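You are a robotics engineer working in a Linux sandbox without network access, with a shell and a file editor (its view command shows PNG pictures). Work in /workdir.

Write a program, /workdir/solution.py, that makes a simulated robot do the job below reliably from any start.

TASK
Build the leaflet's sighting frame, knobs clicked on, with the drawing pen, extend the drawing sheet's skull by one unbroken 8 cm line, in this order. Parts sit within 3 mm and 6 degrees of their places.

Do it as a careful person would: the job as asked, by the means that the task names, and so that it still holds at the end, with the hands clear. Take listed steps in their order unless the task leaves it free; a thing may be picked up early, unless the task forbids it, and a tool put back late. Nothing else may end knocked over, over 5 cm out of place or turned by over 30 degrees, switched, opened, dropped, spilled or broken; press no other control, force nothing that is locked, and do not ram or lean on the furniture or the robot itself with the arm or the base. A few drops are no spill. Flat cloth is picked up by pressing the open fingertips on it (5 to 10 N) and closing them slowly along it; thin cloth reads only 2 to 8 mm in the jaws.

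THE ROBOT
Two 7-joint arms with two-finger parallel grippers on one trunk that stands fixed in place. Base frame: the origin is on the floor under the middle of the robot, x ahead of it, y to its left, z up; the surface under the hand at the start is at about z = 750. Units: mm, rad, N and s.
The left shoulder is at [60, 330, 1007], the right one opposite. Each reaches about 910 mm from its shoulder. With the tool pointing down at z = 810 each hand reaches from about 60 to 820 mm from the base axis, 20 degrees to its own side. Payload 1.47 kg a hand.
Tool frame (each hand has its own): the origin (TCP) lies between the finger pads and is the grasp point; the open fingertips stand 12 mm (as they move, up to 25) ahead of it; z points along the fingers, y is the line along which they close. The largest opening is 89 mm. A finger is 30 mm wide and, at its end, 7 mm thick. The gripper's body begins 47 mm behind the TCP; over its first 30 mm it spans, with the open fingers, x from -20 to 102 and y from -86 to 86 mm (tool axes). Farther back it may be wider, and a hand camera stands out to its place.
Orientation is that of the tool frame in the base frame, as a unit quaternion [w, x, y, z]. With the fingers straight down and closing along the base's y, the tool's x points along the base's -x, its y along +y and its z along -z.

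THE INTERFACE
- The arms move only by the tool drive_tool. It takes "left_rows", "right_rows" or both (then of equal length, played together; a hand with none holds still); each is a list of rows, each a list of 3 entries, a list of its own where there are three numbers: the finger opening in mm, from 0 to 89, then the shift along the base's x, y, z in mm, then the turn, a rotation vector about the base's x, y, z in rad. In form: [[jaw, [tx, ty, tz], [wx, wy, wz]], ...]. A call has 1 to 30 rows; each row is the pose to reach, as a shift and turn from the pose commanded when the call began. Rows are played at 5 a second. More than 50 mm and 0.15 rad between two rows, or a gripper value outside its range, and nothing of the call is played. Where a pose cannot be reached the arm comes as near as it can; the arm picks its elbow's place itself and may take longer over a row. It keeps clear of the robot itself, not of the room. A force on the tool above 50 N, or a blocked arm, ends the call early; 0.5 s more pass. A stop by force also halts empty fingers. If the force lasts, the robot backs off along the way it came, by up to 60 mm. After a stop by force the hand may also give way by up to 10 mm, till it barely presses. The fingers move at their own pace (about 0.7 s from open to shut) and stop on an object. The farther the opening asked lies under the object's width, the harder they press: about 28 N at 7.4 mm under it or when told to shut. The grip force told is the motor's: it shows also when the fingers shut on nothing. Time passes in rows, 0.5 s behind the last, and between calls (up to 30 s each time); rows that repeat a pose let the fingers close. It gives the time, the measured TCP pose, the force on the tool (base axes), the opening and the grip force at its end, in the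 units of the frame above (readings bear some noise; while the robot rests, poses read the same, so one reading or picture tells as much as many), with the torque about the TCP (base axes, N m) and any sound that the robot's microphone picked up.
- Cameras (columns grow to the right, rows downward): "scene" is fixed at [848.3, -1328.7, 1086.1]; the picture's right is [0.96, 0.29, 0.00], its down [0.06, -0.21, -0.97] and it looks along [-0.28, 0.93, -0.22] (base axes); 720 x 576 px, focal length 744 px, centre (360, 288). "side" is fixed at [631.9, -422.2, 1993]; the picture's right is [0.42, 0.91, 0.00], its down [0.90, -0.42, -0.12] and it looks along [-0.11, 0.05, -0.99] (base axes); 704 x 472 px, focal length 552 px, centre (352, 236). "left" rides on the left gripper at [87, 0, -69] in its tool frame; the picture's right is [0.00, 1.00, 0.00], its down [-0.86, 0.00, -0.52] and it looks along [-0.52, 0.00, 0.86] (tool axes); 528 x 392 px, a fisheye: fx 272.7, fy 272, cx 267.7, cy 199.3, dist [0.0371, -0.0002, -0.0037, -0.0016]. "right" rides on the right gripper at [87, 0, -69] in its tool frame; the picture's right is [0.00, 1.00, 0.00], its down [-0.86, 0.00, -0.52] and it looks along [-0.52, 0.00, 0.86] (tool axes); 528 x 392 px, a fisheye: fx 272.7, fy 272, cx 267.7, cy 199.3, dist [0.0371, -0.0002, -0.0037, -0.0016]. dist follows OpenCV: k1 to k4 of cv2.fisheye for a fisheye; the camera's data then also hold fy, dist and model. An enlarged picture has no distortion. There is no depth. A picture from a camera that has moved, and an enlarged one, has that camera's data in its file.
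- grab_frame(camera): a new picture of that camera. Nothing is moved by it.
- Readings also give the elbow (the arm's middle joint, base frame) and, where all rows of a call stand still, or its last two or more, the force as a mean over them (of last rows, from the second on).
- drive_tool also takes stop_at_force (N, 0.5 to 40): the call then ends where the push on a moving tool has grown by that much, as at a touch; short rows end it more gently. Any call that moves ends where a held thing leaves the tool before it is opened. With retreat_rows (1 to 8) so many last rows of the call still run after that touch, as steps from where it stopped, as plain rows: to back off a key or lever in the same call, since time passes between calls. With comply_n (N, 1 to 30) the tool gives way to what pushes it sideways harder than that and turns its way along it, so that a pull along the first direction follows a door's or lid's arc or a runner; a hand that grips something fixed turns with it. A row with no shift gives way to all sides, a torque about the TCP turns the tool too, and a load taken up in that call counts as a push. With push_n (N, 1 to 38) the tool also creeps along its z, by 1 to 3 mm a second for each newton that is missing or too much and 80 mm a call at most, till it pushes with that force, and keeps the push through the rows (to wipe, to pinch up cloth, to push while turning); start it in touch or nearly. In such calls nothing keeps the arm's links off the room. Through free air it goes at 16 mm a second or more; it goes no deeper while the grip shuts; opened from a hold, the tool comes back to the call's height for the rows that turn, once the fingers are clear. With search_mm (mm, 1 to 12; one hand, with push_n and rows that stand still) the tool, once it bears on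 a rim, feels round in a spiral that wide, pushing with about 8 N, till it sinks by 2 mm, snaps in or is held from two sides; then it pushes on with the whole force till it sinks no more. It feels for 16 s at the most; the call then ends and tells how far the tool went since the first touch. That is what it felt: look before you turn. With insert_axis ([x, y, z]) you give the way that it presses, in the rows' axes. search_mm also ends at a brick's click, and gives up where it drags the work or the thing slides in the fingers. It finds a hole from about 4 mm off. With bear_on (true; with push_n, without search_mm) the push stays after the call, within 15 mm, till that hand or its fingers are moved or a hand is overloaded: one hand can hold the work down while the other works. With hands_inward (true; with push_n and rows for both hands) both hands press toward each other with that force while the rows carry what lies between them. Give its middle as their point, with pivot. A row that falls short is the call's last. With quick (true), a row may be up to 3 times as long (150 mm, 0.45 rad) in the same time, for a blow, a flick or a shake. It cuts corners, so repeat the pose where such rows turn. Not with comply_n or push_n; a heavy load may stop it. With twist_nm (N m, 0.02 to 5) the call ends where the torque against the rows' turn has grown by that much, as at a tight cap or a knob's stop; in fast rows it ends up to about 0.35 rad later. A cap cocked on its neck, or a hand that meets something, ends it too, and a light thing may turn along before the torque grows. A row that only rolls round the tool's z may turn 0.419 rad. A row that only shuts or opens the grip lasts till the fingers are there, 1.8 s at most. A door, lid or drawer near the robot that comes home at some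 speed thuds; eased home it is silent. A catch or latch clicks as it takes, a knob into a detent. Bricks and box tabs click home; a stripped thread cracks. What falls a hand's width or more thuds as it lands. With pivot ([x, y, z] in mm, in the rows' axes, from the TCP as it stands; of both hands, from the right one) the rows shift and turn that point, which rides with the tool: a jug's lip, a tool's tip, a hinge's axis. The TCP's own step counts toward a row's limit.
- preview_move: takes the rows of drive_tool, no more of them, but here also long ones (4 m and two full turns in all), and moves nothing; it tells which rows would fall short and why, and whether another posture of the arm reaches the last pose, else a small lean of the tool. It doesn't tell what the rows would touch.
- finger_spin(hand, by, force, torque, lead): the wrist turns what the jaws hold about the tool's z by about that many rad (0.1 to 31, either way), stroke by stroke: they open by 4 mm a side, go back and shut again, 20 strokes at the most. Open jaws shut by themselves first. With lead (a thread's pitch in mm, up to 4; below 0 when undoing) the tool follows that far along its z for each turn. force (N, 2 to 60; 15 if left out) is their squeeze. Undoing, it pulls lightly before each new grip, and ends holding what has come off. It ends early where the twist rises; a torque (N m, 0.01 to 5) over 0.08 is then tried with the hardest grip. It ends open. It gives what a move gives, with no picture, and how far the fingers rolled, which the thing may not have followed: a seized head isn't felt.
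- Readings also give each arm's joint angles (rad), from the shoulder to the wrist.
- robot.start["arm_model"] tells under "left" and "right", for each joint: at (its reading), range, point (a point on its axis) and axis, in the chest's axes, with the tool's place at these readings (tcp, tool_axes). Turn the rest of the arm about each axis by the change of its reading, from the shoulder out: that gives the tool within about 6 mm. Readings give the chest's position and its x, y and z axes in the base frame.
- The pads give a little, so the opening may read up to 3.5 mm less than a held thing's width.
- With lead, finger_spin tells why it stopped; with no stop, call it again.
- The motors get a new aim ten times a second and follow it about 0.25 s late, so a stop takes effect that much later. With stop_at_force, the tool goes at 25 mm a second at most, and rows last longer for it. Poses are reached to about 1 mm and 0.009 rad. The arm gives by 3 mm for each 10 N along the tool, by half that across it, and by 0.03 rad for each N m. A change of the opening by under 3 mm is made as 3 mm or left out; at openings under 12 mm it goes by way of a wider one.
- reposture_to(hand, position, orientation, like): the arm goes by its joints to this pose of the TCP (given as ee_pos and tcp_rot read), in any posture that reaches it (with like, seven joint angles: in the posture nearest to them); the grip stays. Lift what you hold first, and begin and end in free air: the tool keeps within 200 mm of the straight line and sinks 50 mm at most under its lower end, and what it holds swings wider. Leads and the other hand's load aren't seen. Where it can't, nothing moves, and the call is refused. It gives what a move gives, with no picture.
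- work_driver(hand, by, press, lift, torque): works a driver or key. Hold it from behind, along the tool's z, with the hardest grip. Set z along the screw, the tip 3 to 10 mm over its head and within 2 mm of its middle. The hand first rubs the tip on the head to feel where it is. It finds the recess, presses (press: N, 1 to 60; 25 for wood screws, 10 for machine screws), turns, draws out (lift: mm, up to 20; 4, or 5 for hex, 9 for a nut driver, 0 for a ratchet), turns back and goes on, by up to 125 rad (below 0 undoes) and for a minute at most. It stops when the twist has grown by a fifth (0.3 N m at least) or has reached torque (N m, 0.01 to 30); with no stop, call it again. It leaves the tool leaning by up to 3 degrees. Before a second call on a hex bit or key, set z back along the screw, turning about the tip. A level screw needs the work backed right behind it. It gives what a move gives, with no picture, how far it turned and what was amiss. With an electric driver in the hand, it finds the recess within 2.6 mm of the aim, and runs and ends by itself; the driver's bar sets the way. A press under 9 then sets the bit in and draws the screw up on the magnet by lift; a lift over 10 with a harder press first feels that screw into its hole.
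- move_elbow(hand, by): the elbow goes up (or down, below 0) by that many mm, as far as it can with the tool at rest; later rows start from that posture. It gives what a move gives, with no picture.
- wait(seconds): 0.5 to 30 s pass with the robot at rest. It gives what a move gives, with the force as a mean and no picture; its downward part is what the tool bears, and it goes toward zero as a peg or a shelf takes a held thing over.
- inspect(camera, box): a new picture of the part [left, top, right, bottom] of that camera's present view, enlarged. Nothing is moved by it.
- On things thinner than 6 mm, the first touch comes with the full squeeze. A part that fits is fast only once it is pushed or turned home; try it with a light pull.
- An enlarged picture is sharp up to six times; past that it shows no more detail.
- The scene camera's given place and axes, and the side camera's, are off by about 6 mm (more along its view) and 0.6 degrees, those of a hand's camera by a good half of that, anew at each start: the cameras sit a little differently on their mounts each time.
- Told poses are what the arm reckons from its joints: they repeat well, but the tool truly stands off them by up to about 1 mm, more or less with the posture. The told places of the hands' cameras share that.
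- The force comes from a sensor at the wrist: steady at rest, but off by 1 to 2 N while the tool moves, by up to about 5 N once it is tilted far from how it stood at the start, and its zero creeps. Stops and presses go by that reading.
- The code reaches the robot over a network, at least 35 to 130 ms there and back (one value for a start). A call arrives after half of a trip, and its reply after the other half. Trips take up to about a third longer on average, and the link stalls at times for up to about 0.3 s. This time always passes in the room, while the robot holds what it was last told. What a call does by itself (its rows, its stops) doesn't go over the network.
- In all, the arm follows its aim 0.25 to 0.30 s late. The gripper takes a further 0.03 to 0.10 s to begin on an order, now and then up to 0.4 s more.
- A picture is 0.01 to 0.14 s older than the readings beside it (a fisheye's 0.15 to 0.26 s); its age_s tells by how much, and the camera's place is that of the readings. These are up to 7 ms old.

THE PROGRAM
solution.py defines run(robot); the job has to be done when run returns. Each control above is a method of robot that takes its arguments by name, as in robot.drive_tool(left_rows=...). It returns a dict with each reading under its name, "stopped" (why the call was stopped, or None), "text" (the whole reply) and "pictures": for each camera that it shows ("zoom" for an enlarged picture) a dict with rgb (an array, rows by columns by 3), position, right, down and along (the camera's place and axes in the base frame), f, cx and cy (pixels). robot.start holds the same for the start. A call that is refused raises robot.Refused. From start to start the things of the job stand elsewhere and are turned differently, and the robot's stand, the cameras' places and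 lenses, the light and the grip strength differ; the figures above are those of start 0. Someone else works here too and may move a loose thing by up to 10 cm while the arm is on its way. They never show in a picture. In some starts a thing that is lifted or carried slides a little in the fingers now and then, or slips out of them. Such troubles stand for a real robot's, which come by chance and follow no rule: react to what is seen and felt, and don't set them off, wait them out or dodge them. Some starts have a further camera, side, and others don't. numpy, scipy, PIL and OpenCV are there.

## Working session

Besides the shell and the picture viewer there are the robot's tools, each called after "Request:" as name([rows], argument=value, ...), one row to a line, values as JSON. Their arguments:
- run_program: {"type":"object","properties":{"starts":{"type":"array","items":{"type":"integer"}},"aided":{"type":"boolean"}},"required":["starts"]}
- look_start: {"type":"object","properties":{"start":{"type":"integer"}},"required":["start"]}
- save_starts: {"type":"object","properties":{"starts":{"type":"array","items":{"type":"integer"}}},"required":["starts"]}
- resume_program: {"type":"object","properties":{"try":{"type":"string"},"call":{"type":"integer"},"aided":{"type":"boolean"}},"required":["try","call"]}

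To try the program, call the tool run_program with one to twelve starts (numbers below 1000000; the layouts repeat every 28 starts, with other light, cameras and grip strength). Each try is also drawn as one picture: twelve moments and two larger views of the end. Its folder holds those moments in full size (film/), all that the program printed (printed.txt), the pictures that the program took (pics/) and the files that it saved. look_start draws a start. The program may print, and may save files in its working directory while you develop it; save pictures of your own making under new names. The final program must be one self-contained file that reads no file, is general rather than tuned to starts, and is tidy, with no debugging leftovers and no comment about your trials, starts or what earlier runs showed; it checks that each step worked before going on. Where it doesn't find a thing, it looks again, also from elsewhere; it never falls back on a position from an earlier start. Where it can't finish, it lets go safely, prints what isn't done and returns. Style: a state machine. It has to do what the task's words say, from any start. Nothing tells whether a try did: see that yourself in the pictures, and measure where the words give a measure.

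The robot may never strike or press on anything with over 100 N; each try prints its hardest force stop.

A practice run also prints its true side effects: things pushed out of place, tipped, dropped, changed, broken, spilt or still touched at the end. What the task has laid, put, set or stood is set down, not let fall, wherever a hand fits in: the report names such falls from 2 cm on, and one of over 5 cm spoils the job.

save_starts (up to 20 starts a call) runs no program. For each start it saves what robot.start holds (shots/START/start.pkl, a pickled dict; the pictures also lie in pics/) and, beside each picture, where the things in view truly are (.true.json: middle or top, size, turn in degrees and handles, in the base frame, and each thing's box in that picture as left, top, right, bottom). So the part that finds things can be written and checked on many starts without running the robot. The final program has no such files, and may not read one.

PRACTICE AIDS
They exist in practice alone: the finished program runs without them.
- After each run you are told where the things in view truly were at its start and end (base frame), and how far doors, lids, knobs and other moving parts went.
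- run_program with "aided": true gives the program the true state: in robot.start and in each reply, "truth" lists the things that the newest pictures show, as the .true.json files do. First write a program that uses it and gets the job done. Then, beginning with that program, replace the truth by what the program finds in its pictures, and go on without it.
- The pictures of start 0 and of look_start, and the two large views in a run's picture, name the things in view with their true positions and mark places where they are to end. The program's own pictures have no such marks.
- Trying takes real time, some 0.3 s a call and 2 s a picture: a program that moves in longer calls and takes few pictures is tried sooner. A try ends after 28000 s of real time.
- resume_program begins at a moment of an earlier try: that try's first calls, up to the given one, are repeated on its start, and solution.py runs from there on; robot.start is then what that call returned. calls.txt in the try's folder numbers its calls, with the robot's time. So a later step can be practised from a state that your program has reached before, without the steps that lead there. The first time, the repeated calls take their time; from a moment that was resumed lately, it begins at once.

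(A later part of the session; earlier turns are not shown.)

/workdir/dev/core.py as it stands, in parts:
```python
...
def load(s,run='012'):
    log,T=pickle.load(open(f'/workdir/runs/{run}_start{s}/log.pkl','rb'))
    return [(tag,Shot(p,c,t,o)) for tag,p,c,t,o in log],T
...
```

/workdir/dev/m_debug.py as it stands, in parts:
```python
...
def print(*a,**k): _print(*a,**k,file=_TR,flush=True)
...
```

```bash
cd /workdir; cat src/c_fit.py src/d_parts.py
```

```text
# ---------------------------------------------------------------------------- pictures

def camera_pose(picture):
    T = np.eye(4)
    axes = np.column_stack([picture['right'], picture['down'], picture['along']])
    T[:3, :3] = Rotation.from_matrix(axes).as_matrix()
    T[:3, 3] = picture['position']
    return T


class Shot:
    """A picture with the pose of its camera, and of the hand and jaws that it rides on."""

    def __init__(self, picture, camera, tool, opening):
        self.picture, self.camera, self.tool, self.opening = picture, camera, tool, opening
        self.rgb = np.asarray(picture['rgb'], np.float32)
        self.size = np.array(self.rgb.shape[1::-1])
        self.eye = camera[:3, 3]

    def project(self, points):
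        lens = self.picture
        d = (np.asarray(points, float) - self.eye) @ self.camera[:3, :3]
        if lens.get('model') == 'fisheye':
            radius = np.maximum(norm(d[..., :2]), 1e-9)
            angle = np.arctan2(radius, d[..., 2])
            scale = angle * np.polyval([*lens['dist'][::-1], 1], angle ** 2) / radius
        else:
            scale = 1 / np.maximum(d[..., 2], 1e-3)
        focal = [lens['f'], lens.get('fy', lens['f'])]
        return d[..., :2] * scale[..., None] * focal + [lens['cx'] - 0.5, lens['cy'] - 0.5]

    def inside(self, pixels, margin=2):
        return np.all((pixels >= margin) & (pixels <= self.size - 1 - margin), axis=-1)

    def sample(self, pixels, image=None):
        grid = pixels.reshape(-1, pixels.shape[-2], 2).astype(np.float32)
        found = cv2.remap(self.rgb if image is None else image, grid[..., 0], grid[..., 1],
                          cv2.INTER_LINEAR, borderMode=cv2.BORDER_REPLICATE)
        return found.reshape(*pixels.shape[:-1], -1)

    def sees_pixels(self, pixels):
        """Which pixels are in the picture and show something other than the hand."""
        mask = np.ones(self.rgb.shape[:2], np.float32)
        for low, high in finger_blocks(self.opening).boxes:
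            corners = np.stack(np.meshgrid(*np.linspace(low, high, 4).T), -1).reshape(-1, 3)
            outline = np.clip(self.project(apply(self.tool, corners)), -9999, 9999).astype(np.int32)
            cv2.fillConvexPoly(mask, cv2.convexHull(outline), 0)
        return self.inside(pixels) & (self.sample(pixels, mask)[..., 0] > 0.99)

    def sees(self, points, others=()):
        """Which points are in the picture and hidden neither by the hand nor by `others`."""
        seen = self.inside(self.project(points))
        for T, shape in [(self.tool, finger_blocks(self.opening)), *others]:
            back = inverse(T)
            seen &= ~shape.hides(apply(back, points), apply(back, self.eye))
        return seen


# ---------------------------------------------------------------------------- edge fitting

class EdgeProfiles:
    """Brightness steps across a shape's expected edges, in a set of pictures."""

    SMOOTH = 1.0         # px
    WEAKEST = 1.6        # grey levels per px

    def __init__(self, views, T, frame, spread, others):
        rows = [self._locate(shot, shape, T, frame, others) for shot, shape in views]
        self.count = sum(len(row[0]) for row in rows)
        if self.count < 8:
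            return
        self.slope = np.vstack([row[3] for row in rows])
        self.half = int(np.clip(3 * np.percentile(norm(self.slope * spread), 90), 8, 130))
        steps = np.vstack([self._steps(shot, *row[:3]) for (shot, _), row in zip(views, rows)
                           if len(row[0])])
        self._find_peaks(steps)

    @staticmethod
    def _locate(shot, shape, T, frame, others):
        """Pixels, normals and polarity of the visible edge points, and their pose derivative."""
        points, along, dark = shape.edges(apply(inverse(T), shot.eye))
        points, along, dark = apply(T, points), along @ T[:3, :3].T, dark @ T[:3, :3].T
        pixels = shot.project(points)
        tangent = shot.project(points + 0.05 * along) - pixels
        scale = shot.picture['f'] / norm(points - shot.eye)
        keep = norm(tangent) > 0.01 * scale
        keep &= shot.inside(pixels, 6) if shape.on_hand else shot.sees(points, others)
        points, pixels, dark = points[keep], pixels[keep], dark[keep]
        normal = unit(tangent[keep]) @ [[0, 1], [-1, 0]]

        def across(step):
            return np.sum((shot.project(points + 0.01 * step) - pixels) * normal, axis=1) * 100

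        axes = frame[:3, :3].T
        slope = [across(axis) for axis in axes]
        slope += [100 * across(np.cross(axis, points - frame[:3, 3]) / 100) for axis in axes]
        return pixels, normal, np.sign(across(dark)), np.column_stack(slope)

    def _steps(self, shot, pixels, normal, polarity):
        offsets = np.arange(-self.half, self.half + 1)
        line = pixels[:, None] + normal[:, None] * offsets[:, None]
        tangent = (normal @ [[0, -1], [1, 0]])[:, None]
        image = cv2.GaussianBlur(shot.rgb, (0, 0), 0.7)
        colours = np.mean([shot.sample(line + k * tangent, image) for k in (-3, -1.5, 0, 1.5, 3)], 0)
        change = gaussian_filter1d(colours, self.SMOOTH, axis=1, order=1)
        steps = norm(change) / np.sqrt(3)
        steps[change.sum(2) * polarity[:, None] > 0] = 0
        return steps * shot.inside(line)

    def _find_peaks(self, steps):
        """For every place on every profile: where the nearest step is, and how clear."""
        left, mid, right = steps[:, :-2], steps[:, 1:-1], steps[:, 2:]
        rival = cv2.dilate(steps.astype(np.float32), np.ones((1, 9)))[:, 1:-1]
        peak = (mid > left) & (mid >= right) & (mid > self.WEAKEST) & (mid > 0.5 * rival)
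        index = np.arange(mid.shape[1])
        exact = index + 0.5 * (left - right) / np.minimum(left - 2 * mid + right, -1e-6)
        before = np.maximum.accumulate(np.where(peak, index, -999), axis=1)
        after = np.minimum.accumulate(np.where(peak, index, 999)[:, ::-1], axis=1)[:, ::-1]
        nearest = np.where(index - before < after - index, before, after)
        none = np.abs(nearest) == 999
        nearest[none] = 0
        self.offset = np.take_along_axis(exact, nearest, 1) - (self.half - 1)
        height = np.take_along_axis(mid, nearest, 1)
        self.clarity = np.where(none, 0, height / (height + 2.0))

    def match(self, moves, width):
        """Target offsets and their weights, for each of several trial moves of the shape."""
        expected = moves @ self.slope.T
        column = np.clip(np.rint(expected).astype(int) + self.half - 1, 0, 2 * self.half - 2)
        row = np.arange(self.count)
        target = self.offset[row, column]
        return target, self.clarity[row, column] * np.exp(-0.5 * ((target - expected) / width) ** 2)

    def solve(self, spread, prior, so_far):
        """The best move within `spread`, its support from 0 to 1, and its standard errors."""
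        def merit(moves, width):
            support = self.match(moves, width)[1].mean(1)
            return support - 0.004 * np.sum(((moves + so_far) / prior) ** 2, axis=1)

        moves = np.random.default_rng(0).normal(size=(2500, 6)) * spread * 1.2
        moves[0] = 0
        width = max(2.0, self.half / 16)
        moves = moves[np.r_[0, np.argsort(-merit(moves, width))[:40]]]
        trust = min(1.0, 60 / self.count)
        for width in np.geomspace(1.5 * width, 1.2, 12):
            target, weight = self.match(moves, width)
            weight *= trust * 2 / width ** 2
            system = np.einsum('mn,ni,nj->mij', weight, self.slope, self.slope, optimize=True)
            system += np.diag(prior ** -2.0)
            pull = (weight * target) @ self.slope - so_far / prior ** 2
            moves = np.linalg.solve(system, pull[..., None])[..., 0]
        best = np.argmax(merit(moves, 1.5))
        support = self.match(moves[best:best + 1], 1.5)[1].mean()
        return moves[best], support, np.sqrt(np.diag(np.linalg.inv(system[best])))


@dataclass
class Fit:
    pose: np.ndarray
    support: float
    error: np.ndarray


def fit_shape(views, guess, prior, frame=None, others=()):
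    """Fit a shape's pose to pictures of it.

    `views` lists (shot, shape).  `prior` is how far the guess may be off along and about the axes
    of `frame` (the guess's own by default).  `others` lists (pose, shape) of things in the way.
    """
    frame = guess if frame is None else frame
    prior = np.maximum(np.asarray(prior, float), 1e-5)
    total, found = np.zeros(6), Fit(guess, 0.0, prior)
    for share in (1.0, 0.25, 0.05):
        profiles = EdgeProfiles(views, found.pose, frame, prior * share, others)
        if profiles.count < 8:
            return Fit(guess, 0.0, prior)
        move, support, error = profiles.solve(prior * share, prior, total)
        total += move
        found = Fit(frame @ pose(move[:3], move[3:]) @ inverse(frame) @ found.pose, support, error)
    return found


# ---------------------------------------------------------------------------- the kit
# Each thing's frame has its origin in the middle of its underside.

TABLE_Z = 750.0
POST_X, POST_Y, ROD_Y = 80.0, 48.0, -52.0


def plate_shape(half_x, half_y, height):
    return Shape().box((-half_x, -half_y, 0), (half_x, half_y, height), spacing=4)


def base_shape():
    shape = plate_shape(99.8, 74.8, 22)
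    corners = 9.4 * np.array([(1, 1, 0), (-1, 1, 0), (-1, -1, 0), (1, -1, 0)])
    for x in (-POST_X, POST_X):
        middle = np.array([x, POST_Y, 22])
        for a, b in zip(corners, np.roll(corners, 1, axis=0)):
            shape.line(middle + a, middle + b, [UP], dark=-unit(a + b), spacing=1.2)
    return shape.hole((0, ROD_Y, 22), 5.3)


def leaflet_shape():
    shape = Shape()
    for x in (-210, 210):
        shape.line((x, -96, 2), (x, 96, 2), spacing=5).line((x, -96, 2), (x, 38, 265), spacing=5)
    return shape.line((-210, -96, 2), (210, -96, 2), spacing=8).line((-210, 38, 265), (210, 38, 265), spacing=8)


def post_shape():
    """Two flanges with a groove between them on either side, flared at the top, and a pin."""
    shape = Shape().box((-9, -9, 0), (9, 9, 142.4), axes=(2,), spacing=4)
    for sx, sy in ((1, 1), (1, -1), (-1, 1), (-1, -1)):
        front, side = (sx, 0, 0), (0, sy, 0)
        for a, b, faces, spacing in (((9, 9, 0), (9, 2.4, 0), [front], 0.7), ((9, 9, 0), (0, 9, 0), [side], 0.9),
                                     ((9, 2.4, 0), (9, 2.4, 130), [front], 8),
                                     ((9, 9, 142.4), (0, 9, 142.4), [UP], 1.2),
                                     ((9, 3.8, 142.4), (0, 3.8, 142.4), [UP], 1.2),
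                                     ((9, 9, 142.4), (9, 3.8, 142.4), [UP], 1)):
            shape.line(np.multiply(a, (sx, sy, 1)), np.multiply(b, (sx, sy, 1)), faces, spacing=spacing)
    return shape.turned((4, 143), (4, 159.8), (2.2, 163.7), (0, 163.7))


def bottom_rail_shape():
    shape = Shape().box((-69.7, -6.9, 0.3), (69.7, 6.9, 19.2), spacing=3)
    return shape.box((-75, -2, 1.3), (-70, 2, 18.7), spacing=1).box((70, -2, 1.3), (75, 2, 18.7), spacing=1)


def pane_shape():
    """A clear plate with a grid of dark bars in it."""
    shape = Shape().box((-75, -2, 0), (75, 2, 104), spacing=6)
    shape.boxes = []
    for x in np.arange(-65, 66, 26):
        shape.dark_bar((x - 0.5, -2.1, 0), (x + 0.5, 2.1, 104), 2, 8)
        shape.dark_bar((x - 0.5, -2.1, 103.9), (x + 0.5, 2.1, 104), 1, 0.8)
    for z in np.arange(13, 92, 26):
        shape.dark_bar((-70, -2.1, z - 0.5), (70, 2.1, z + 0.5), 0, 8)
    return shape


def top_rail_shape():
    shape = Shape().box((-94.8, -9.9, 0), (94.8, 9.9, 10), spacing=3)
    return shape.hole((-POST_X, 0, 10), 4.75).hole((POST_X, 0, 10), 4.75)


def knob_shape():
    return Shape().turned((0, 0), (7.3, 0), (7.3, 2.3), (8.2, 4.5), (9.6, 8), (10, 11), (8.9, 15.6),
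                          (5.5, 18.3), (0, 20))


def rod_shape():
    return Shape().turned((0, 0), (3.6, 0), (5, 1.6), (5, 71.4), (3.6, 73), (0, 73))


def sleeve_shape():
    return Shape().turned((0, 0), (8.9, 0), (8.9, 39.3), (8.2, 40), (0, 40)).hole((0, 0, 40), 5.9)


def peep_shape():
    shape = Shape().turned((0, 0), (8.8, 0), (8.8, 15.2), (5.5, 19))
    out = circle(60)[:, [0, 2, 1]]
    out = out[out[:, 2] > -0.8]
    for side in (-1, 1):
        shape._mark((0, 1.7 * side, 33.5) + 14.9 * out, np.cross((0, 1, 0), out), [(0, side, 0), out])
    return shape.block((-10, -2, 22), (10, 2, 44)).block((-14, -2, 28), (14, 2, 38))


@dataclass(eq=False)
class Thing:
    name: str
    shape: Shape
    solids: list
    pose: np.ndarray = None


@dataclass(eq=False)
class Part(Thing):
    width: float = 0.0              # between the jaws
    grips: list = ()                # tool poses in the part's frame, the best first
    turns: int = 2                  # in how many turns about z it looks the same
    slot: tuple = ()                # where it comes on the board
    seat: tuple = ()                # where it goes on the base
    entry: float = 0.0              # how far over its seat it first meets the frame
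    mates: list = ()                # the parts that guide it there
    fall: float = 0.0               # how far over its seat the hand has to let go
    peek: float = 0.0               # how far to its side the hand goes to see it
    tint: tuple = None              # for parts that may stand beside the board
    seated: bool = False

    @property
    def height(self):
        return max(box[2, 3] + box[2, 2] for box in self.solids)


def grips_at(z, yaws=(0.0,), pitches=(0.0, 0.25, -0.25, 0.45), x=0.0):
    return [hand_down((x, 0, z), yaw, pitch) for pitch in pitches for yaw in yaws]


def knob_grips():
    """The bulb sits just behind the fingertips; in tight places, near a corner of the pads."""
    ways = ((0, 0, 8), (0, 8, 8), (0, -8, 8), (0.3, -8, 6.3), (-0.3, 8, 6.3), (0.55, -10, 6.3), (-0.55, 10, 6.3))
    return [hand_down((0, 0, 11), 0.0, pitch) @ pose((-aside, 0, behind - fingertip(20)))
            for pitch, aside, behind in ways]


def kit():
    """The frame's parts in the leaflet's order."""
    posts = [Part('post', post_shape(), [upright(9, 9, 142), upright(4, 4, 164)], width=18,
                  grips=grips_at(125, (0.0, np.pi / 2)), slot=(x, 80, 4), seat=(side * POST_X, POST_Y, 4),
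                  entry=18) for x, side in ((130, -1), (55, 1))]
    bottom_rail = Part('bottom rail', bottom_rail_shape(), [upright(75, 7, 20)], width=14,
                       grips=[hand_down((-42, 0, 36), 0.0, 0.27)], slot=(-90, -55, 18),
                       seat=(0, POST_Y, 22), entry=146, mates=posts, fall=10)
    pane = Part('grid pane', pane_shape(), [upright(75, 2, 104)], width=4, grips=grips_at(102, x=15), peek=50,
                slot=(-85, 80, 4), seat=(0, POST_Y, 42), entry=126, mates=posts)
    top_rail = Part('top rail', top_rail_shape(), [upright(95, 10, 10)], width=20, grips=grips_at(24),
                    slot=(-80, 10, 25), seat=(0, POST_Y, 146), entry=22, mates=posts)
    knobs = [Part('knob', knob_shape(), [upright(10, 10, 20)], width=20, grips=knob_grips(),
                  turns=16, slot=(x, -60, 18), seat=(post.seat[0], POST_Y, 156), entry=12, mates=[post],
                  tint=(-0.7, 1.7, -1.0)) for x, post in zip((80, 140), posts)]
    rod = Part('sight rod', rod_shape(), [upright(5, 5, 73)], width=10, grips=grips_at(70), turns=16,
               slot=(70, 15, 4), seat=(0, ROD_Y, 4), entry=18)
    sleeve = Part('sight sleeve', sleeve_shape(), [upright(9, 9, 40)], width=18, grips=grips_at(42),
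                  turns=16, slot=(135, 15, 18), seat=(0, ROD_Y, 22), entry=55, mates=[rod],
                  tint=(1.0, -1.7, 0.7))
    peep = Part('peep sight', peep_shape(), [upright(9, 9, 19), upright(15, 2, 48)], width=4,
                grips=grips_at(50), slot=(20, -75, 18), seat=(0, ROD_Y, 62), entry=15, mates=[rod])
    return [*posts, bottom_rail, pane, top_rail, *knobs, rod, sleeve, peep]
```

```bash
cd /workdir; cat src/e_search.py dev/m_debug.py dev/core.py dev/vf.py dev/build.py; ls runs/017_start0 runs/017_start0/film; cat runs/017_start0/trace.txt | cut -c1-260
```

```text
# ---------------------------------------------------------------------------- coarse search

class TopView:
    """A picture laid out on level planes round a point of the table."""

    DIRECTIONS = 12

    def __init__(self, shot, centre, reach, cell):
        self.shot, self.cell = shot, cell
        self.half = int(reach / cell) + 1
        steps = np.arange(-self.half, self.half + 1) * cell
        self.grid = np.stack(np.meshgrid(centre[0] + steps, centre[1] + steps), -1)
        self.cache = {}

    def colours(self, z):
        """The colours on the plane at height z, and where it is in view."""
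        points = np.dstack([self.grid, np.full(self.grid.shape[:2], z)])
        pixels = self.shot.project(points)
        return self.shot.sample(pixels), self.shot.sees_pixels(pixels)

    def contrast(self, z):
        """For each direction: how clearly the colour changes that way and not at right angles."""
        if z not in self.cache:
            colours, seen = self.colours(z)
            logs = cv2.GaussianBlur(np.log(colours + 10), (0, 0), 1.2)
            dx, dy = (np.gradient(logs, axis=k) for k in (1, 0))
            angles = np.arange(self.DIRECTIONS) * np.pi / self.DIRECTIONS
            change = np.array([norm(dx * np.cos(a) + dy * np.sin(a)) for a in angles], np.float32)
            change = np.maximum(change - np.roll(change, self.DIRECTIONS // 2, axis=0), 0)
            self.cache[z] = np.where(seen, change / (change + 0.05), np.float32(0.2))
        return self.cache[z]


def search_outline(shot, shape, around, reach, yaws, cell=2.5, count=4):
    """The poses, within `reach` of the pose `around` and turned by `yaws`, that best show a shape."""
    size = max(norm(shape.edges(1000 * UP)[0][:, :2]))
    view = TopView(shot, around[:2, 3], reach + 1.3 * size + 4 * cell, cell)
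    n = int(reach / cell)
    best, best_yaw = np.zeros((2 * n + 1, 2 * n + 1)), np.zeros((2 * n + 1, 2 * n + 1))
    for yaw in yaws:
        T = shifted(pose(turn=UP * yaw) @ shifted(around, -around[:3, 3]), around[:3, 3])
        points, along, _ = shape.edges(apply(inverse(T), shot.eye))
        pick = slice(None, None, max(1, len(points) // 70))
        points, along = apply(T, points[pick]), along[pick] @ T[:3, :3].T
        ray, levels = points - shot.eye, np.round(points[:, 2] / 4) * 4
        spots = points + ray * ((levels - points[:, 2]) / ray[:, 2])[:, None]
        across = np.cross(along, ray)
        turns = np.rint(np.arctan2(across[:, 1], across[:, 0]) / np.pi * view.DIRECTIONS).astype(int)
        corners = np.rint((spots - T[:3, 3])[:, :2] / cell).astype(int) + view.half - n
        score = sum(view.contrast(z)[k % view.DIRECTIONS, j:j + 2 * n + 1, i:i + 2 * n + 1]
                    for z, k, (i, j) in zip(levels, turns, corners)) / len(points)
        best_yaw[score > best] = yaw
        best = np.maximum(best, score)
    peaks = np.argwhere(best == cv2.dilate(best, np.ones((9, 9))))
    peaks = peaks[np.argsort(-best[tuple(peaks.T)])[:count]]
    return [shifted(pose(turn=UP * best_yaw[j, i]) @ shifted(around, -around[:3, 3]),
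                    around[:3, 3] + [(i - n) * cell, (j - n) * cell, 0]) for j, i in peaks]


def search_colour(shot, tint, size, around, reach, count=4):
    """Points near `around`, at its height, where a spot under `size` wide stands out in a tint.

    `tint` weighs the logarithms of red, green and blue.
    """
    view = TopView(shot, around, reach, 1.5)
    colours, seen = view.colours(around[2])
    spot = cv2.GaussianBlur(np.log(colours + 10) @ np.float32(tint), (0, 0), 2.5)
    r = int(size / 2 / view.cell)
    spot = seen * (spot - cv2.dilate(spot, cv2.circle(np.zeros((2 * r + 1,) * 2, np.uint8), (r, r), r, 1)))
    peaks = np.argwhere((spot == cv2.dilate(spot, np.ones((r, r)))) & (spot > 0.18))
    peaks = peaks[np.argsort(-spot[tuple(peaks.T)])[:count]]
    return [np.r_[view.grid[j, i], around[2]] for j, i in peaks]




# ======== dev only: tracing
import pickle as _pk, traceback as _tb
import builtins as _b
_print=_b.print; _TR=open('trace.txt','w') if __name__!='solution' else None
def print(*a,**k): _print(*a,**k,file=_TR,flush=True)
_FITS=[]; _N=[0]; _JOB=[None]; _TRUTH={}
_fit0=fit_shape
def _r(v,n=1): return '['+' '.join(f'{x:.{n}f}' for x in np.ravel(v))+']'
def _name(shape):
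    j=_JOB[0]
    for t in (j.bench.board,j.bench.base,j.bench.leaflet,*j.bench.parts,*[v for v in vars(j.bench).values() if isinstance(v,Thing)]):
        if t.shape is shape: return t.name
    return 'hand' if shape.on_hand else '?'
def fit_shape(views,guess,prior,frame=None,others=()):
    f=_fit0(views,guess,prior,frame,others)
    F=guess if frame is None else frame
    d=inverse(F)@f.pose@inverse(guess)@F
    nm=_name(views[0][1])
    print(f'      fit#{len(_FITS)} {nm} s={f.support:.2f} d={_r(d[:3,3])} r={_r(1000*turn_between(np.eye(4),d),0)} at={_r(f.pose[:3,3])}')
    _FITS.append(dict(name=nm,state=getattr(_JOB[0],'_st',''),guess=guess,prior=prior,frame=frame,pose=f.pose,support=f.support,
        others=[(T,_name(s)) for T,s in others],shots=[getattr(s,'_id',None) for s,_ in views]))
    return f
_SHOTS=[]
_shot0=Arm._shot
def _shot(self,picture):
    s=_shot0(self,picture); s._id=len(_SHOTS)
    _SHOTS.append(({**picture,'rgb':cv2.imencode('.png',np.asarray(picture['rgb'],np.uint8))[1]},s.camera,s.tool,s.opening,_N[0],getattr(_JOB[0],'_st','')))
    return s
Arm._shot=_shot
class _Spy:
    def __init__(s,r): s._r=r; s.start=r.start; s.Refused=r.Refused
    def __getattr__(s,name):
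        fn=getattr(s._r,name)
        def call(**k):
            try: out=fn(**k)
            except Exception as e:
                print('    REFUSED',name,str(e)[:300]); raise
            _N[0]+=1
            for t in out.get('truth',[]) or []: _TRUTH[(t['name'],tuple(t['centre']))]=(_N[0],t)
            if name not in('inspect','grab_frame'):
                side=k.get('hand') or ('left' if 'left_rows' in k else 'right' if 'right_rows' in k else _JOB[0].arm.side)
                opt={a:b for a,b in k.items() if a not in('left_rows','right_rows','hand','position','orientation','like')}
                extra={a:b for a,b in out.items() if not a.startswith(('left','right','chest','stopped')) and a not in('text','pictures','stopped','time_s','truth')}
                rows=k.get(side+'_rows')
                what=f'{name[:5]} {side[0]}'+(f' n{len(rows)} j{rows[-1][0]:.0f} {_r(rows[-1][1])}' if rows else '')
                print(f'    {_N[0]} t{out["time_s"]:.0f} {what} {opt or ""} -> {_r(out[side+"_ee_pos"])} F{_r(out[side+"_contact_force"])} w{out[side+"_gripper_width"]} g{out[side+"_gripper_force"]:.0f} {(out["stopped"] or "")[:110].replace('the force on the tool changed by as much as was asked','FORCE').split('; the comm')[0]} {extra or ""}')
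                if name=='reposture_to' and np.abs(np.array(out[side+'_joint angles'])-k['like']).max()>0.25: print('      posture differs',_r(out[side+'_joint angles'],2),_r(k['like'],2))
            return out
        return call
def _wrap(name):
    fn=getattr(Job,name)
    def w(self,*a,**k):
        self._st=name+' '+(self.part.name if self.part else '')
        print('  ==',self._st)
        try: return fn(self,*a,**k)
        except Trouble as e:
            print('  !! TROUBLE',e); _EV.append(f'{_N[0]}:{e}'); raise
    w.__name__=name
    setattr(Job,name,w)
_EV=[]
import re as _re, inspect as _in
for _n,_f in list(vars(Job).items()):
    if callable(_f) and _n in _STATES.split(): _wrap(_n)
def run(robot):
    job=Job(_Spy(robot)); _JOB[0]=job
    try: job.run()
    except Trouble: pass
    except Exception: print(_tb.format_exc()[-900:]); _EV.append('CRASH '+_tb.format_exc()[-300:])
    finally:
        _pk.dump(dict(fits=_FITS,shots=_SHOTS,truth=_TRUTH),open('log.pkl','wb'))
        _TR.close(); _print('SUMMARY seated',sum(p.seated for p in job.bench.parts),'calls',_N[0],'events',_EV)
import glob
_src=''.join(open(f).read() for f in sorted(glob.glob('/workdir/src/*.py')))
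open('/workdir/dev/_built.py','w').write(_src)
exec(compile(_src,'/workdir/dev/_built.py','exec'))
np.set_printoptions(precision=3,suppress=True,linewidth=170)
from PIL import Image
def overlay(shot,items,gamma=0.7,scale=1,others=()):
    im=(255*(shot.rgb/255)**gamma).astype(np.uint8)
    im=cv2.resize(im,None,fx=scale,fy=scale,interpolation=cv2.INTER_CUBIC)
    for T,shape,col in items:
        P,_,_=shape.edges(apply(inverse(T),shot.eye)); P=apply(T,P)
        if not shape.on_hand: P=P[shot.sees(P,others)]
        for u,v in (shot.project(P)+.5)*scale-.5:
            if abs(u)<5000 and abs(v)<5000: cv2.circle(im,(int(u*16),int(v*16)),16,col,-1,cv2.LINE_AA,4)
    return Image.fromarray(im)
import pickle,sys,os,json
sys.path.insert(0,'/workdir/dev'); sys.path.insert(0,'/workdir')
from mont import mont
def load(s,run='012'):
    log,T=pickle.load(open(f'/workdir/runs/{run}_start{s}/log.pkl','rb'))
    return [(tag,Shot(p,c,t,o)) for tag,p,c,t,o in log],T
def tp(T,n): return [flat(*t['centre'],np.radians(t['yaw'] or 0)) for k,t in sorted(T.items()) if t['name']==n]
H={'grooved post':82,'bottom rail':10,'top rail':5,'grid pane':52,'peep sight':24,'post knob':10,'sight rod':36.5,'sight sleeve':20,'frame base':11,'frame board':14}
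def rundir(r):
    return sorted(glob.glob(f'/workdir/runs/{r}*'))[0] if not os.path.isdir(f'/workdir/runs/{r}') else f'/workdir/runs/{r}'
class Log:
    def __init__(s,r):
        d=pickle.load(open(rundir(r)+'/log.pkl','rb')); s.fits=d['fits']; s.raw=d['shots']; s.truth=d['truth']; s.d=d
        b=Bench(); s.shape={t.name:t.shape for t in (*[v for v in vars(b).values() if isinstance(v,Thing)],*b.parts)}
    def shot(s,i):
        p,c,t,o=s.raw[i][:4]; return Shot({**p,'rgb':cv2.imdecode(p['rgb'],1)},c,t,o)
    def refit(s,i,shape=None,prior=None):
        f=s.fits[i]
        return fit_shape([(s.shot(k),shape or s.shape[f['name']]) for k in f['shots']],f['guess'],f['prior'] if prior is None else prior,f['frame'],[(T,s.shape[n]) for T,n in f['others'] if n in s.shape])
    def view(s,i,scale=1.2,gamma=.7):
        f=s.fits[i]; out=[]
        for k in f['shots']:
            im=overlay(s.shot(k),[(f['pose'],s.shape[f['name']],(0,255,0))],gamma,scale,[(T,s.shape[n]) for T,n in f['others'] if n in s.shape])
            ImageDraw.Draw(im).text((3,3),f"{i} {f['name']} {f['support']:.2f} {f['state']}",fill=(255,0,255)); out.append(im)
        return out
from PIL import ImageDraw
# vf.py run scale cols ids...   (id = fit number, or sN for a plain shot)
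exec(open('/workdir/dev/core.py').read())
L=Log(sys.argv[1]); sc=float(sys.argv[2]); ims=[]
for a in sys.argv[4:]:
    if '/' in a: r,a=a.split('/'); L=Log(r)
    ims+=[overlay(L.shot(int(a[1:])),[],.7,sc)] if a[0]=='s' else L.view(int(a),sc)
mont(ims,'/workdir/m.png',int(sys.argv[3]))
import glob,sys,re
src=''.join(open(f).read() for f in sorted(glob.glob('/workdir/src/*.py')))
if sys.argv[1:]:
    states=sorted(set(re.findall(r'(?:return|else|state =) self\.(\w+)(?=\s|$)',src,re.M)))
    src+='\n_STATES=%r\n'%' '.join(states)
for f in sys.argv[1:]: src+='\n'+open(f).read()
open('/workdir/solution.py','w').write(src.rstrip()+'\n')
compile(src,'solution.py','exec')
runs/017_start0:
calls.txt
film
film.png
log.pkl
pics
printed.txt
solution.py
trace.txt

runs/017_start0/film:
00_0s.png
01_16s.png
02_26s.png
03_37s.png
04_50s.png
05_60s.png
06_72s.png
07_83s.png
08_100s.png
09_119s.png
10_134s.png
11_146s.png
  == calibrate 
      fit#0 hand s=0.75 d=[-1.4 -1.7 4.0] r=[-6 -5 0] at=[-1.0 -1.9 3.8]
      fit#1 hand s=0.84 d=[-1.3 -0.3 -0.8] r=[4 6 7] at=[0.9 -1.0 -0.2]
  == survey 
    5 t1 drive l n1 j89 [0.0 0.0 0.0]  -> [516.1 79.8 1092.3] F[0.1 0.2 0.1] w88.8 g0  
    6 t2 drive r n1 j89 [0.0 0.0 0.0]  -> [385.3 -255.8 1091.8] F[0.0 -0.2 0.1] w88.8 g0  
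    7 t4 repos r  -> [400.2 -219.6 1089.8] F[0.0 -0.1 -0.2] w88.8 g0  
    9 t6 repos l  -> [399.7 169.8 1090.3] F[-0.1 0.0 -0.2] w88.8 g0  
      fit#2 board s=0.77 d=[1.5 1.4 -0.5] r=[0 0 11] at=[374.7 65.8 749.5]
      fit#3 board s=0.54 d=[2.1 5.4 -0.3] r=[0 0 45] at=[357.7 62.7 749.7]
      fit#4 board s=0.55 d=[1.2 -0.6 -0.3] r=[0 0 10] at=[369.7 92.7 749.7]
      fit#5 board s=0.51 d=[-0.4 1.2 -0.3] r=[-0 1 -3] at=[335.1 58.6 749.7]
      fit#6 base s=0.74 d=[2.3 0.4 0.0] r=[0 -0 4] at=[390.3 -287.6 750.0]
      fit#7 base s=0.49 d=[-1.7 -3.3 0.0] r=[-0 0 8] at=[389.7 -191.7 750.0]
      fit#8 base s=0.39 d=[5.2 3.7 0.1] r=[0 -0 3] at=[390.2 -251.3 750.1]
      fit#9 base s=0.32 d=[-6.9 -4.4 0.1] r=[0 1 -29] at=[319.2 140.8 750.1]
      fit#10 leaflet s=0.63 d=[-0.1 0.6 -0.0] r=[-1 -1 -11] at=[367.6 -681.0 750.0]
      fit#11 leaflet s=0.47 d=[1.8 -3.7 -0.0] r=[1 0 15] at=[369.2 -424.6 750.0]
      fit#12 leaflet s=0.54 d=[1.7 -4.0 0.0] r=[-0 -0 -10] at=[414.2 -686.2 750.0]
      fit#13 leaflet s=0.57 d=[0.6 3.5 -0.0] r=[-1 -0 31] at=[403.5 -681.4 750.0]
  == choose 
    11 t16 repos r  -> [149.6 -700.1 1150.0] F[-0.1 0.0 -0.2] w88.8 g0  
  == approach post
    12 t19 repos l  -> [477.1 -47.9 948.7] F[-0.3 -0.1 0.2] w88.8 g0  
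      fit#14 post s=0.81 d=[0.7 -0.2 0.3] r=[-1 2 0] at=[477.3 -46.5 753.8]
  == grasp post
    14 t21 drive l n2 j32 [0.0 0.0 0.0]  -> [477.0 -47.7 948.8] F[-0.1 -0.3 0.0] w32.0 g0  
    15 t22 drive l n1 j32 [-0.0 0.9 -20.0]  -> [477.4 -46.2 928.9] F[0.0 0.0 0.4] w32.0 g0  
    16 t24 drive l n5 j32 [0.0 0.0 -50.0] {'stop_at_force': 6} -> [477.0 -46.4 878.2] F[0.2 0.1 0.2] w32.0 g0  
    17 t26 drive l n2 j0 [0.0 0.0 0.0]  -> [477.0 -46.4 878.3] F[0.0 0.2 0.6] w18.2 g28  
    19 t27 drive l n3 j0 [0.0 0.0 30.0]  -> [477.4 -46.3 908.5] F[-0.1 0.0 0.1] w18.2 g28  
  == carry post
    20 t28 drive l n1 j0 [0.0 0.0 30.0]  -> [477.7 -46.2 938.5] F[-0.1 -0.5 0.3] w18.2 g28  
    21 t31 repos l  -> [310.1 -240.6 939.0] F[0.2 -0.2 0.1] w18.2 g28  
    22 t32 drive l n1 j0 [0.0 0.0 -29.5]  -> [310.1 -239.8 908.6] F[-0.2 -0.3 -0.3] w18.2 g28  
  == align post
      fit#15 post s=0.71 d=[1.3 -0.0 -1.7] r=[-2 -7 -1] at=[311.1 -239.9 785.4]
      fit#16 base s=0.76 d=[0.7 1.0 -0.1] r=[0 0 -0] at=[391.0 -286.6 749.9]
    26 t34 drive l n2 j0 [-0.6 1.0 -11.8]  -> [309.9 -238.8 896.5] F[-0.2 0.1 -0.1] w18.2 g28  
  == insert post
    27 t36 drive l n5 j0 [0.0 0.0 -23.0] {'stop_at_force': 5} -> [309.1 -239.1 878.2] F[-0.3 0.2 1.2] w18.2 g28 stopped in row 5 (left hand): FORCE 
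  == release post
    28 t37 drive l n2 j26 [0.0 0.0 0.0]  -> [309.3 -238.9 878.1] F[0.1 0.2 0.5] w26.1 g0  
    29 t38 drive l n3 j26 [0.0 0.0 60.0]  -> [309.2 -239.0 937.8] F[0.1 0.3 0.4] w26.1 g0  
    30 t39 drive l n2 j88 [0.0 0.0 0.0]  -> [309.3 -239.2 938.2] F[0.0 0.0 0.3] w87.5 g0  
  == check post
      fit#17 post s=0.79 d=[-0.1 -0.6 0.5] r=[-0 -4 3] at=[310.9 -238.3 754.5]
  == choose post
    32 t44 repos l  -> [149.5 699.8 1150.4] F[-0.3 -0.1 0.6] w87.5 g0  
  == approach post
    33 t47 repos r  -> [462.5 27.5 948.1] F[-0.2 0.2 0.0] w88.8 g0  
      fit#18 post s=0.86 d=[0.0 -1.3 0.5] r=[-4 1 -3] at=[464.7 26.7 754.0]
  == grasp post
    35 t49 drive r n2 j32 [0.0 0.0 0.0]  -> [463.2 26.6 948.5] F[0.0 0.3 0.1] w32.0 g0  
    36 t50 drive r n1 j32 [0.9 0.3 -20.0]  -> [464.4 26.5 929.2] F[-0.2 0.3 -0.1] w32.0 g0  
    37 t52 drive r n5 j32 [0.0 0.0 -50.0] {'stop_at_force': 6} -> [464.2 26.6 878.8] F[-0.2 0.1 0.1] w32.0 g0  
    38 t53 drive r n2 j0 [0.0 0.0 0.0]  -> [464.2 26.6 878.9] F[-0.2 0.2 0.2] w18.2 g28  
    40 t55 drive r n3 j0 [0.0 0.0 30.0]  -> [464.2 26.2 908.4] F[-0.1 0.1 -0.4] w18.2 g28  
  == carry post
    41 t56 drive r n1 j0 [0.0 0.0 30.0]  -> [463.7 26.1 938.1] F[0.0 -0.1 -0.4] w18.2 g28  
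    42 t59 repos r  -> [470.6 -238.7 938.7] F[-0.1 0.3 -0.3] w18.2 g28  
    43 t60 drive r n1 j0 [0.0 0.0 -29.6]  -> [470.8 -238.2 909.1] F[0.0 0.3 -0.2] w18.2 g28  
  == align post
      fit#19 post s=0.84 d=[0.1 -0.1 -1.3] r=[-4 -6 1] at=[471.0 -238.4 784.7]
      fit#20 base s=0.76 d=[0.5 0.8 -0.5] r=[1 0 2] at=[391.5 -285.8 749.5]
    47 t61 drive r n2 j0 [0.3 0.8 -11.7]  -> [471.5 -237.0 896.5] F[0.0 0.1 -0.2] w18.2 g28  
  == insert post
    48 t63 drive r n5 j0 [0.0 0.0 -23.0] {'stop_at_force': 5} -> [471.0 -237.0 878.9] F[-0.6 -0.2 0.8] w18.2 g28 stopped in row 5 (right hand): FORCE 
  == release post
    49 t64 drive r n2 j26 [0.0 0.0 0.0]  -> [470.9 -237.1 878.9] F[-0.1 0.0 0.2] w26.1 g0  
    50 t66 drive r n3 j26 [0.0 0.0 60.0]  -> [470.8 -237.1 939.0] F[0.1 0.1 0.2] w26.1 g0  
    51 t67 drive r n2 j88 [0.0 0.0 0.0]  -> [471.0 -237.1 939.0] F[0.0 0.1 0.1] w87.5 g0  
  == check post
      fit#21 post s=0.84 d=[-0.3 -0.5 1.0] r=[-3 -2 -0] at=[471.5 -236.9 754.5]
  == choose post
    53 t69 drive r n4 j88 [0.0 0.0 90.0]  -> [471.0 -237.0 1029.3] F[-0.1 0.0 -0.2] w87.5 g0  
    54 t72 repos r  -> [149.8 -699.5 1150.7] F[-0.2 0.2 0.1] w87.5 g0  
  == approach bottom rail
    55 t75 repos l  -> [295.5 185.1 873.6] F[0.1 0.3 0.2] w87.5 g0  
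      fit#22 bottom rail s=0.72 d=[0.2 0.1 -0.1] r=[-0 2 -0] at=[304.2 143.9 767.5]
  == grasp bottom rail
    57 t77 drive l n2 j28 [0.0 0.0 0.0]  -> [295.7 185.3 873.5] F[0.0 0.3 0.4] w27.7 g0  
    58 t78 drive l n1 j28 [0.2 -0.2 -20.0]  -> [296.1 185.6 853.3] F[-0.1 0.4 0.6] w27.7 g0  
    59 t81 drive l n5 j28 [0.0 0.0 -50.0] {'stop_at_force': 6} -> [296.1 185.4 803.6] F[0.2 0.1 0.4] w27.7 g0  
    60 t82 drive l n2 j0 [0.0 0.0 0.0]  -> [296.0 185.3 803.6] F[0.3 0.5 0.4] w13.9 g28  
    62 t84 drive l n3 j0 [0.0 0.0 30.0]  -> [296.3 185.3 833.6] F[0.0 0.4 0.2] w13.9 g27  
  == carry bottom rail
    63 t86 drive l n5 j0 [0.0 0.0 150.0]  -> [296.4 185.2 983.7] F[0.6 0.2 0.3] w13.9 g28  
    64 t92 repos l  -> [348.7 -238.0 984.3] F[0.0 0.0 0.1] w13.9 g28  
    65 t92 drive l n1 j0 [0.0 0.0 -18.0]  -> [348.9 -237.8 965.2] F[0.1 0.0 -0.4] w13.9 g28  
  == align bottom rail
      fit#23 bottom rail s=0.60 d=[-0.3 0.0 1.2] r=[-2 -12 -4] at=[391.4 -237.5 928.6]
      fit#24 base s=0.70 d=[-0.4 -0.9 -0.4] r=[1 0 4] at=[391.1 -286.7 749.6]
      fit#25 post s=0.76 d=[-0.5 -0.4 0.6] r=[0 1 -3] at=[311.1 -239.1 754.3]
    69 t94 drive l n1 j0 [-0.6 -1.1 -8.6]  -> [349.5 -239.6 957.2] F[0.3 -0.2 0.1] w13.9 g28  
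  == insert bottom rail
    70 t100 drive l n28 j0 [0.0 0.0 -138.0] {'stop_at_force': 5} -> [348.2 -239.2 819.2] F[0.0 0.3 0.2] w13.9 g28  
  == release bottom rail
    71 t102 drive l n2 j22 [0.0 0.0 0.0]  -> [348.1 -239.3 819.3] F[0.0 0.2 0.3] w22.1 g0  
    72 t104 drive l n8 j22 [0.0 0.0 148.0]  -> [348.5 -239.4 966.6] F[-0.1 -0.2 -0.5] w22.1 g0  
    73 t105 drive l n2 j88 [0.0 0.0 0.0]  -> [348.5 -239.5 967.1] F[0.4 -0.2 0.0] w87.5 g0  
  == check bottom rail
      fit#26 bottom rail s=0.91 d=[0.1 0.4 0.3] r=[-1 2 -0] at=[390.6 -238.3 772.0]
  == choose bottom rail
  == approach grid pane
    75 t112 repos l  -> [391.7 140.2 925.8] F[0.0 -0.1 0.3] w87.5 g0  
      fit#27 grid pane s=0.45 d=[-0.2 -0.6 -0.1] r=[29 2 1] at=[437.0 164.2 753.5]
  == grasp grid pane
    77 t114 drive l n2 j18 [0.0 0.0 0.0]  -> [391.8 140.1 925.8] F[0.1 0.2 0.3] w17.5 g0  
    78 t115 drive l n2 j18 [48.5 9.4 -20.0]  -> [439.7 149.9 905.2] F[-0.2 0.1 0.4] w17.5 g0  
    79 t117 drive l n5 j18 [0.0 0.0 -50.0] {'stop_at_force': 6} -> [439.7 149.3 855.7] F[0.1 0.5 0.6] w17.5 g0  
    80 t119 drive l n2 j0 [0.0 0.0 0.0]  -> [439.6 149.3 855.6] F[0.3 0.4 0.5] w3.6 g25  
    82 t120 drive l n3 j0 [0.0 0.0 30.0]  -> [439.4 149.4 885.5] F[0.1 0.2 0.0] w3.6 g25  
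  == carry grid pane
    83 t122 drive l n7 j0 [0.0 0.0 180.0]  -> [439.5 149.8 1065.0] F[-0.1 -0.2 -0.8] w3.6 g25  
    84 t125 repos l  -> [374.7 -239.2 1065.6] F[-0.2 0.4 -0.2] w3.6 g26  
    85 t126 drive l n2 j0 [0.0 0.0 -33.9]  -> [375.5 -239.2 1032.1] F[-0.5 0.1 -0.3] w3.6 g26  
  == align grid pane
      fit#28 grid pane s=0.48 d=[-0.1 -0.2 -0.2] r=[-7 0 4] at=[390.8 -238.7 929.9]
      fit#29 base s=0.59 d=[0.2 0.7 -0.2] r=[0 0 -1] at=[391.2 -286.0 749.8]
      fit#30 post s=0.51 d=[-0.2 0.2 0.3] r=[-0 -1 -1] at=[470.8 -237.4 754.0]
    89 t128 drive l n2 j0 [0.4 0.5 -10.1]  -> [376.7 -238.4 1021.1] F[-0.3 0.2 -0.2] w3.6 g26  
  == insert grid pane
    90 t134 drive l n27 j0 [0.0 0.0 -131.0] {'stop_at_force': 5} -> [376.6 -238.7 893.6] F[-0.8 1.3 3.9] w3.6 g26  
  == release grid pane
    91 t135 drive l n2 j12 [0.0 0.0 0.0]  -> [376.7 -238.7 893.5] F[-0.3 0.6 0.2] w11.9 g0  
    92 t137 drive l n7 j12 [0.0 0.0 138.0]  -> [375.7 -238.6 1029.0] F[-0.2 0.4 0.4] w11.9 g0  
    93 t139 drive l n2 j88 [0.0 0.0 0.0]  -> [376.0 -238.7 1028.7] F[-0.3 0.1 0.6] w88.1 g0  
  == check grid pane
      fit#31 grid pane s=0.67 d=[-1.0 -0.9 -0.5] r=[-6 0 3] at=[391.8 -237.1 791.3]
  == choose grid pane
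    95 t143 repos l  -> [149.9 699.8 1150.3] F[0.1 0.4 0.3] w88.1 g0  
  == approach top rail
    96 t146 repos r  -> [423.4 -354.7 970.9] F[-0.3 1.2 5.0] w83.5 g1 stopped (right hand): the force on the tool passed its limit at 150 N (the readings are from after the stop);  {'stops so far': '1, the hardest at 150 N'}
      posture differs [-0.13 0.01 0.10 2.00 -0.05 1.57 0.95] [0.99 0.43 0.00 1.77 0.00 0.95 -0.76]
  !! TROUBLE the right arm was stopped on its way: stopped (right hand): the force on the tool passed its limit at 150 N (the readings are from after the stop); the commanded pose is now the measured one
```

View /workdir/runs/017_start0/film.png

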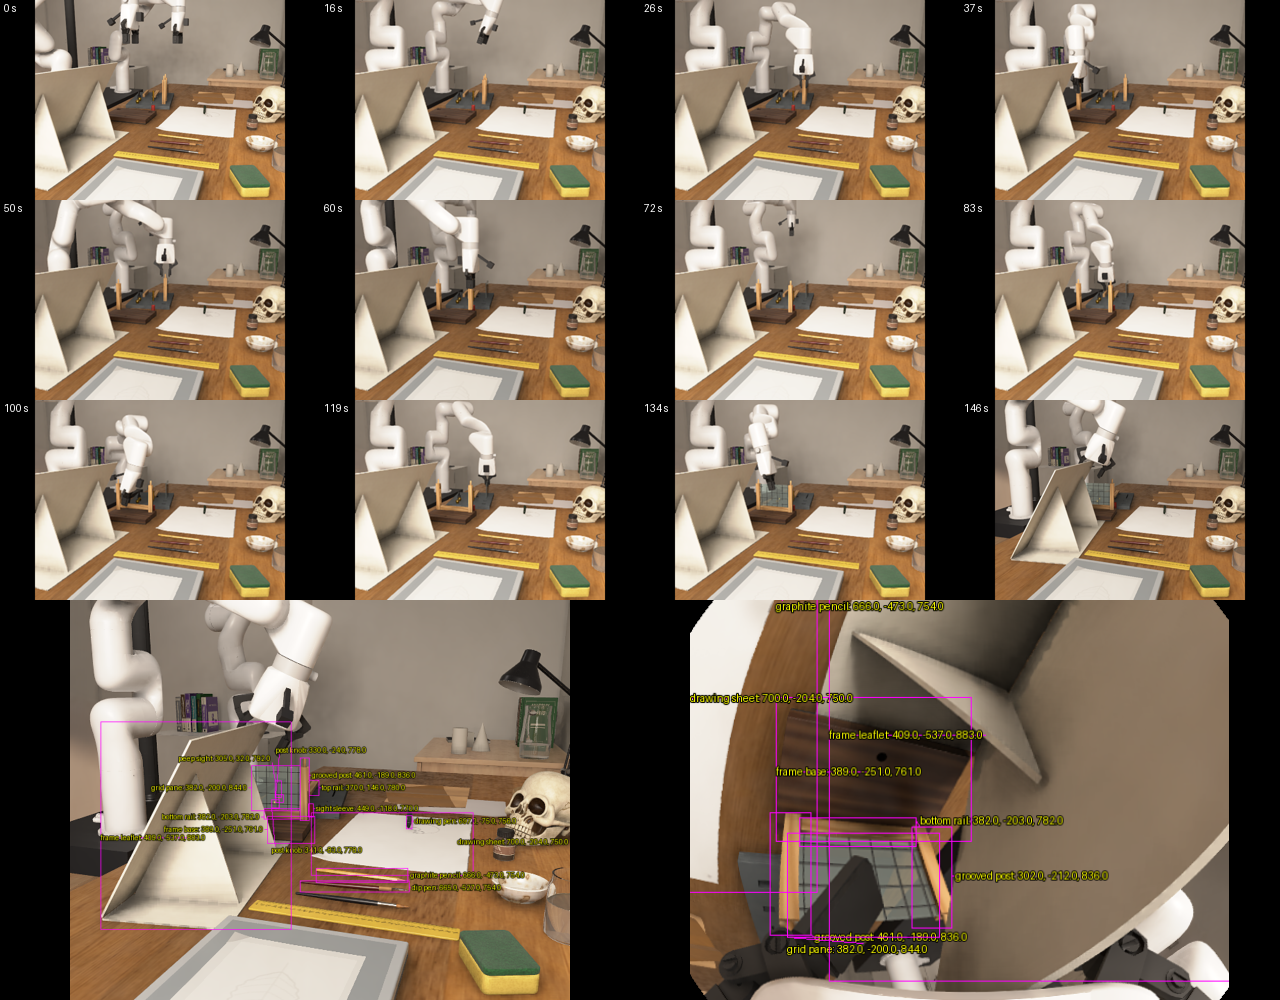

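```bash
cd /workdir; tail -5 runs/017_start0/calls.txt | cut -c1-700; grep -n reposture runs/017_start0/calls.txt | cut -c1-400 | tail -8; python - <<'E'
import pickle
d=pickle.load(open('shots/0/start.pkl','rb'))
print(d['arm_model']['right'])
E
```

```text
92 137.3 s drive_tool
93 138.9 s drive_tool
94 139.3 s inspect
95 143.3 s reposture_to
96 145.8 s reposture_to
42:42 58.8 s reposture_to
54:54 72.2 s reposture_to
55:55 75.2 s reposture_to
64:64 91.5 s reposture_to
75:75 111.7 s reposture_to
84:84 124.7 s reposture_to
95:95 143.3 s reposture_to
96:96 145.8 s reposture_to
{'at': [1.30847, -0.7381, -0.71297, 2.11272, -0.45571, 1.62438, -2.4288], 'range': [[-3.05433, 3.05433], [-2.02458, 2.05949], [-3.05433, 3.05433], [-0.05236, 3.15905], [-3.05433, 3.05433], [-1.65806, 3.10669], [-3.05433, 3.05433]], 'point': [[60.0, -330.0, 0.0], [60.0, -330.0, 0.0], [8.9, -520.4, 216.8], [49.7, -500.9, 243.5], [327.9, -305.6, 331.6], [327.9, -305.6, 331.6], [385.4, -255.8, 234.7]], 'axis': [[0.0, 0.0, 1.0], [-0.9658, 0.2593, 0.0], [-0.1744, -0.6498, 0.7398], [-0.6052, 0.6634, 0.4401], [0.7554, 0.653, 0.0545], [-0.654, 0.7565, 0.0006], [0.0003, 0.0011, -1.0]], 'slides': [False, False, False, False, False, False, False], 'tcp': [385.4, -255.6, 84.9], 'tool_axes': [[-1.0, 0.0001, -0.0003], [0.0001, 1.0, 0.0011], [0.0003, 0.0011, -1.0]]}
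```

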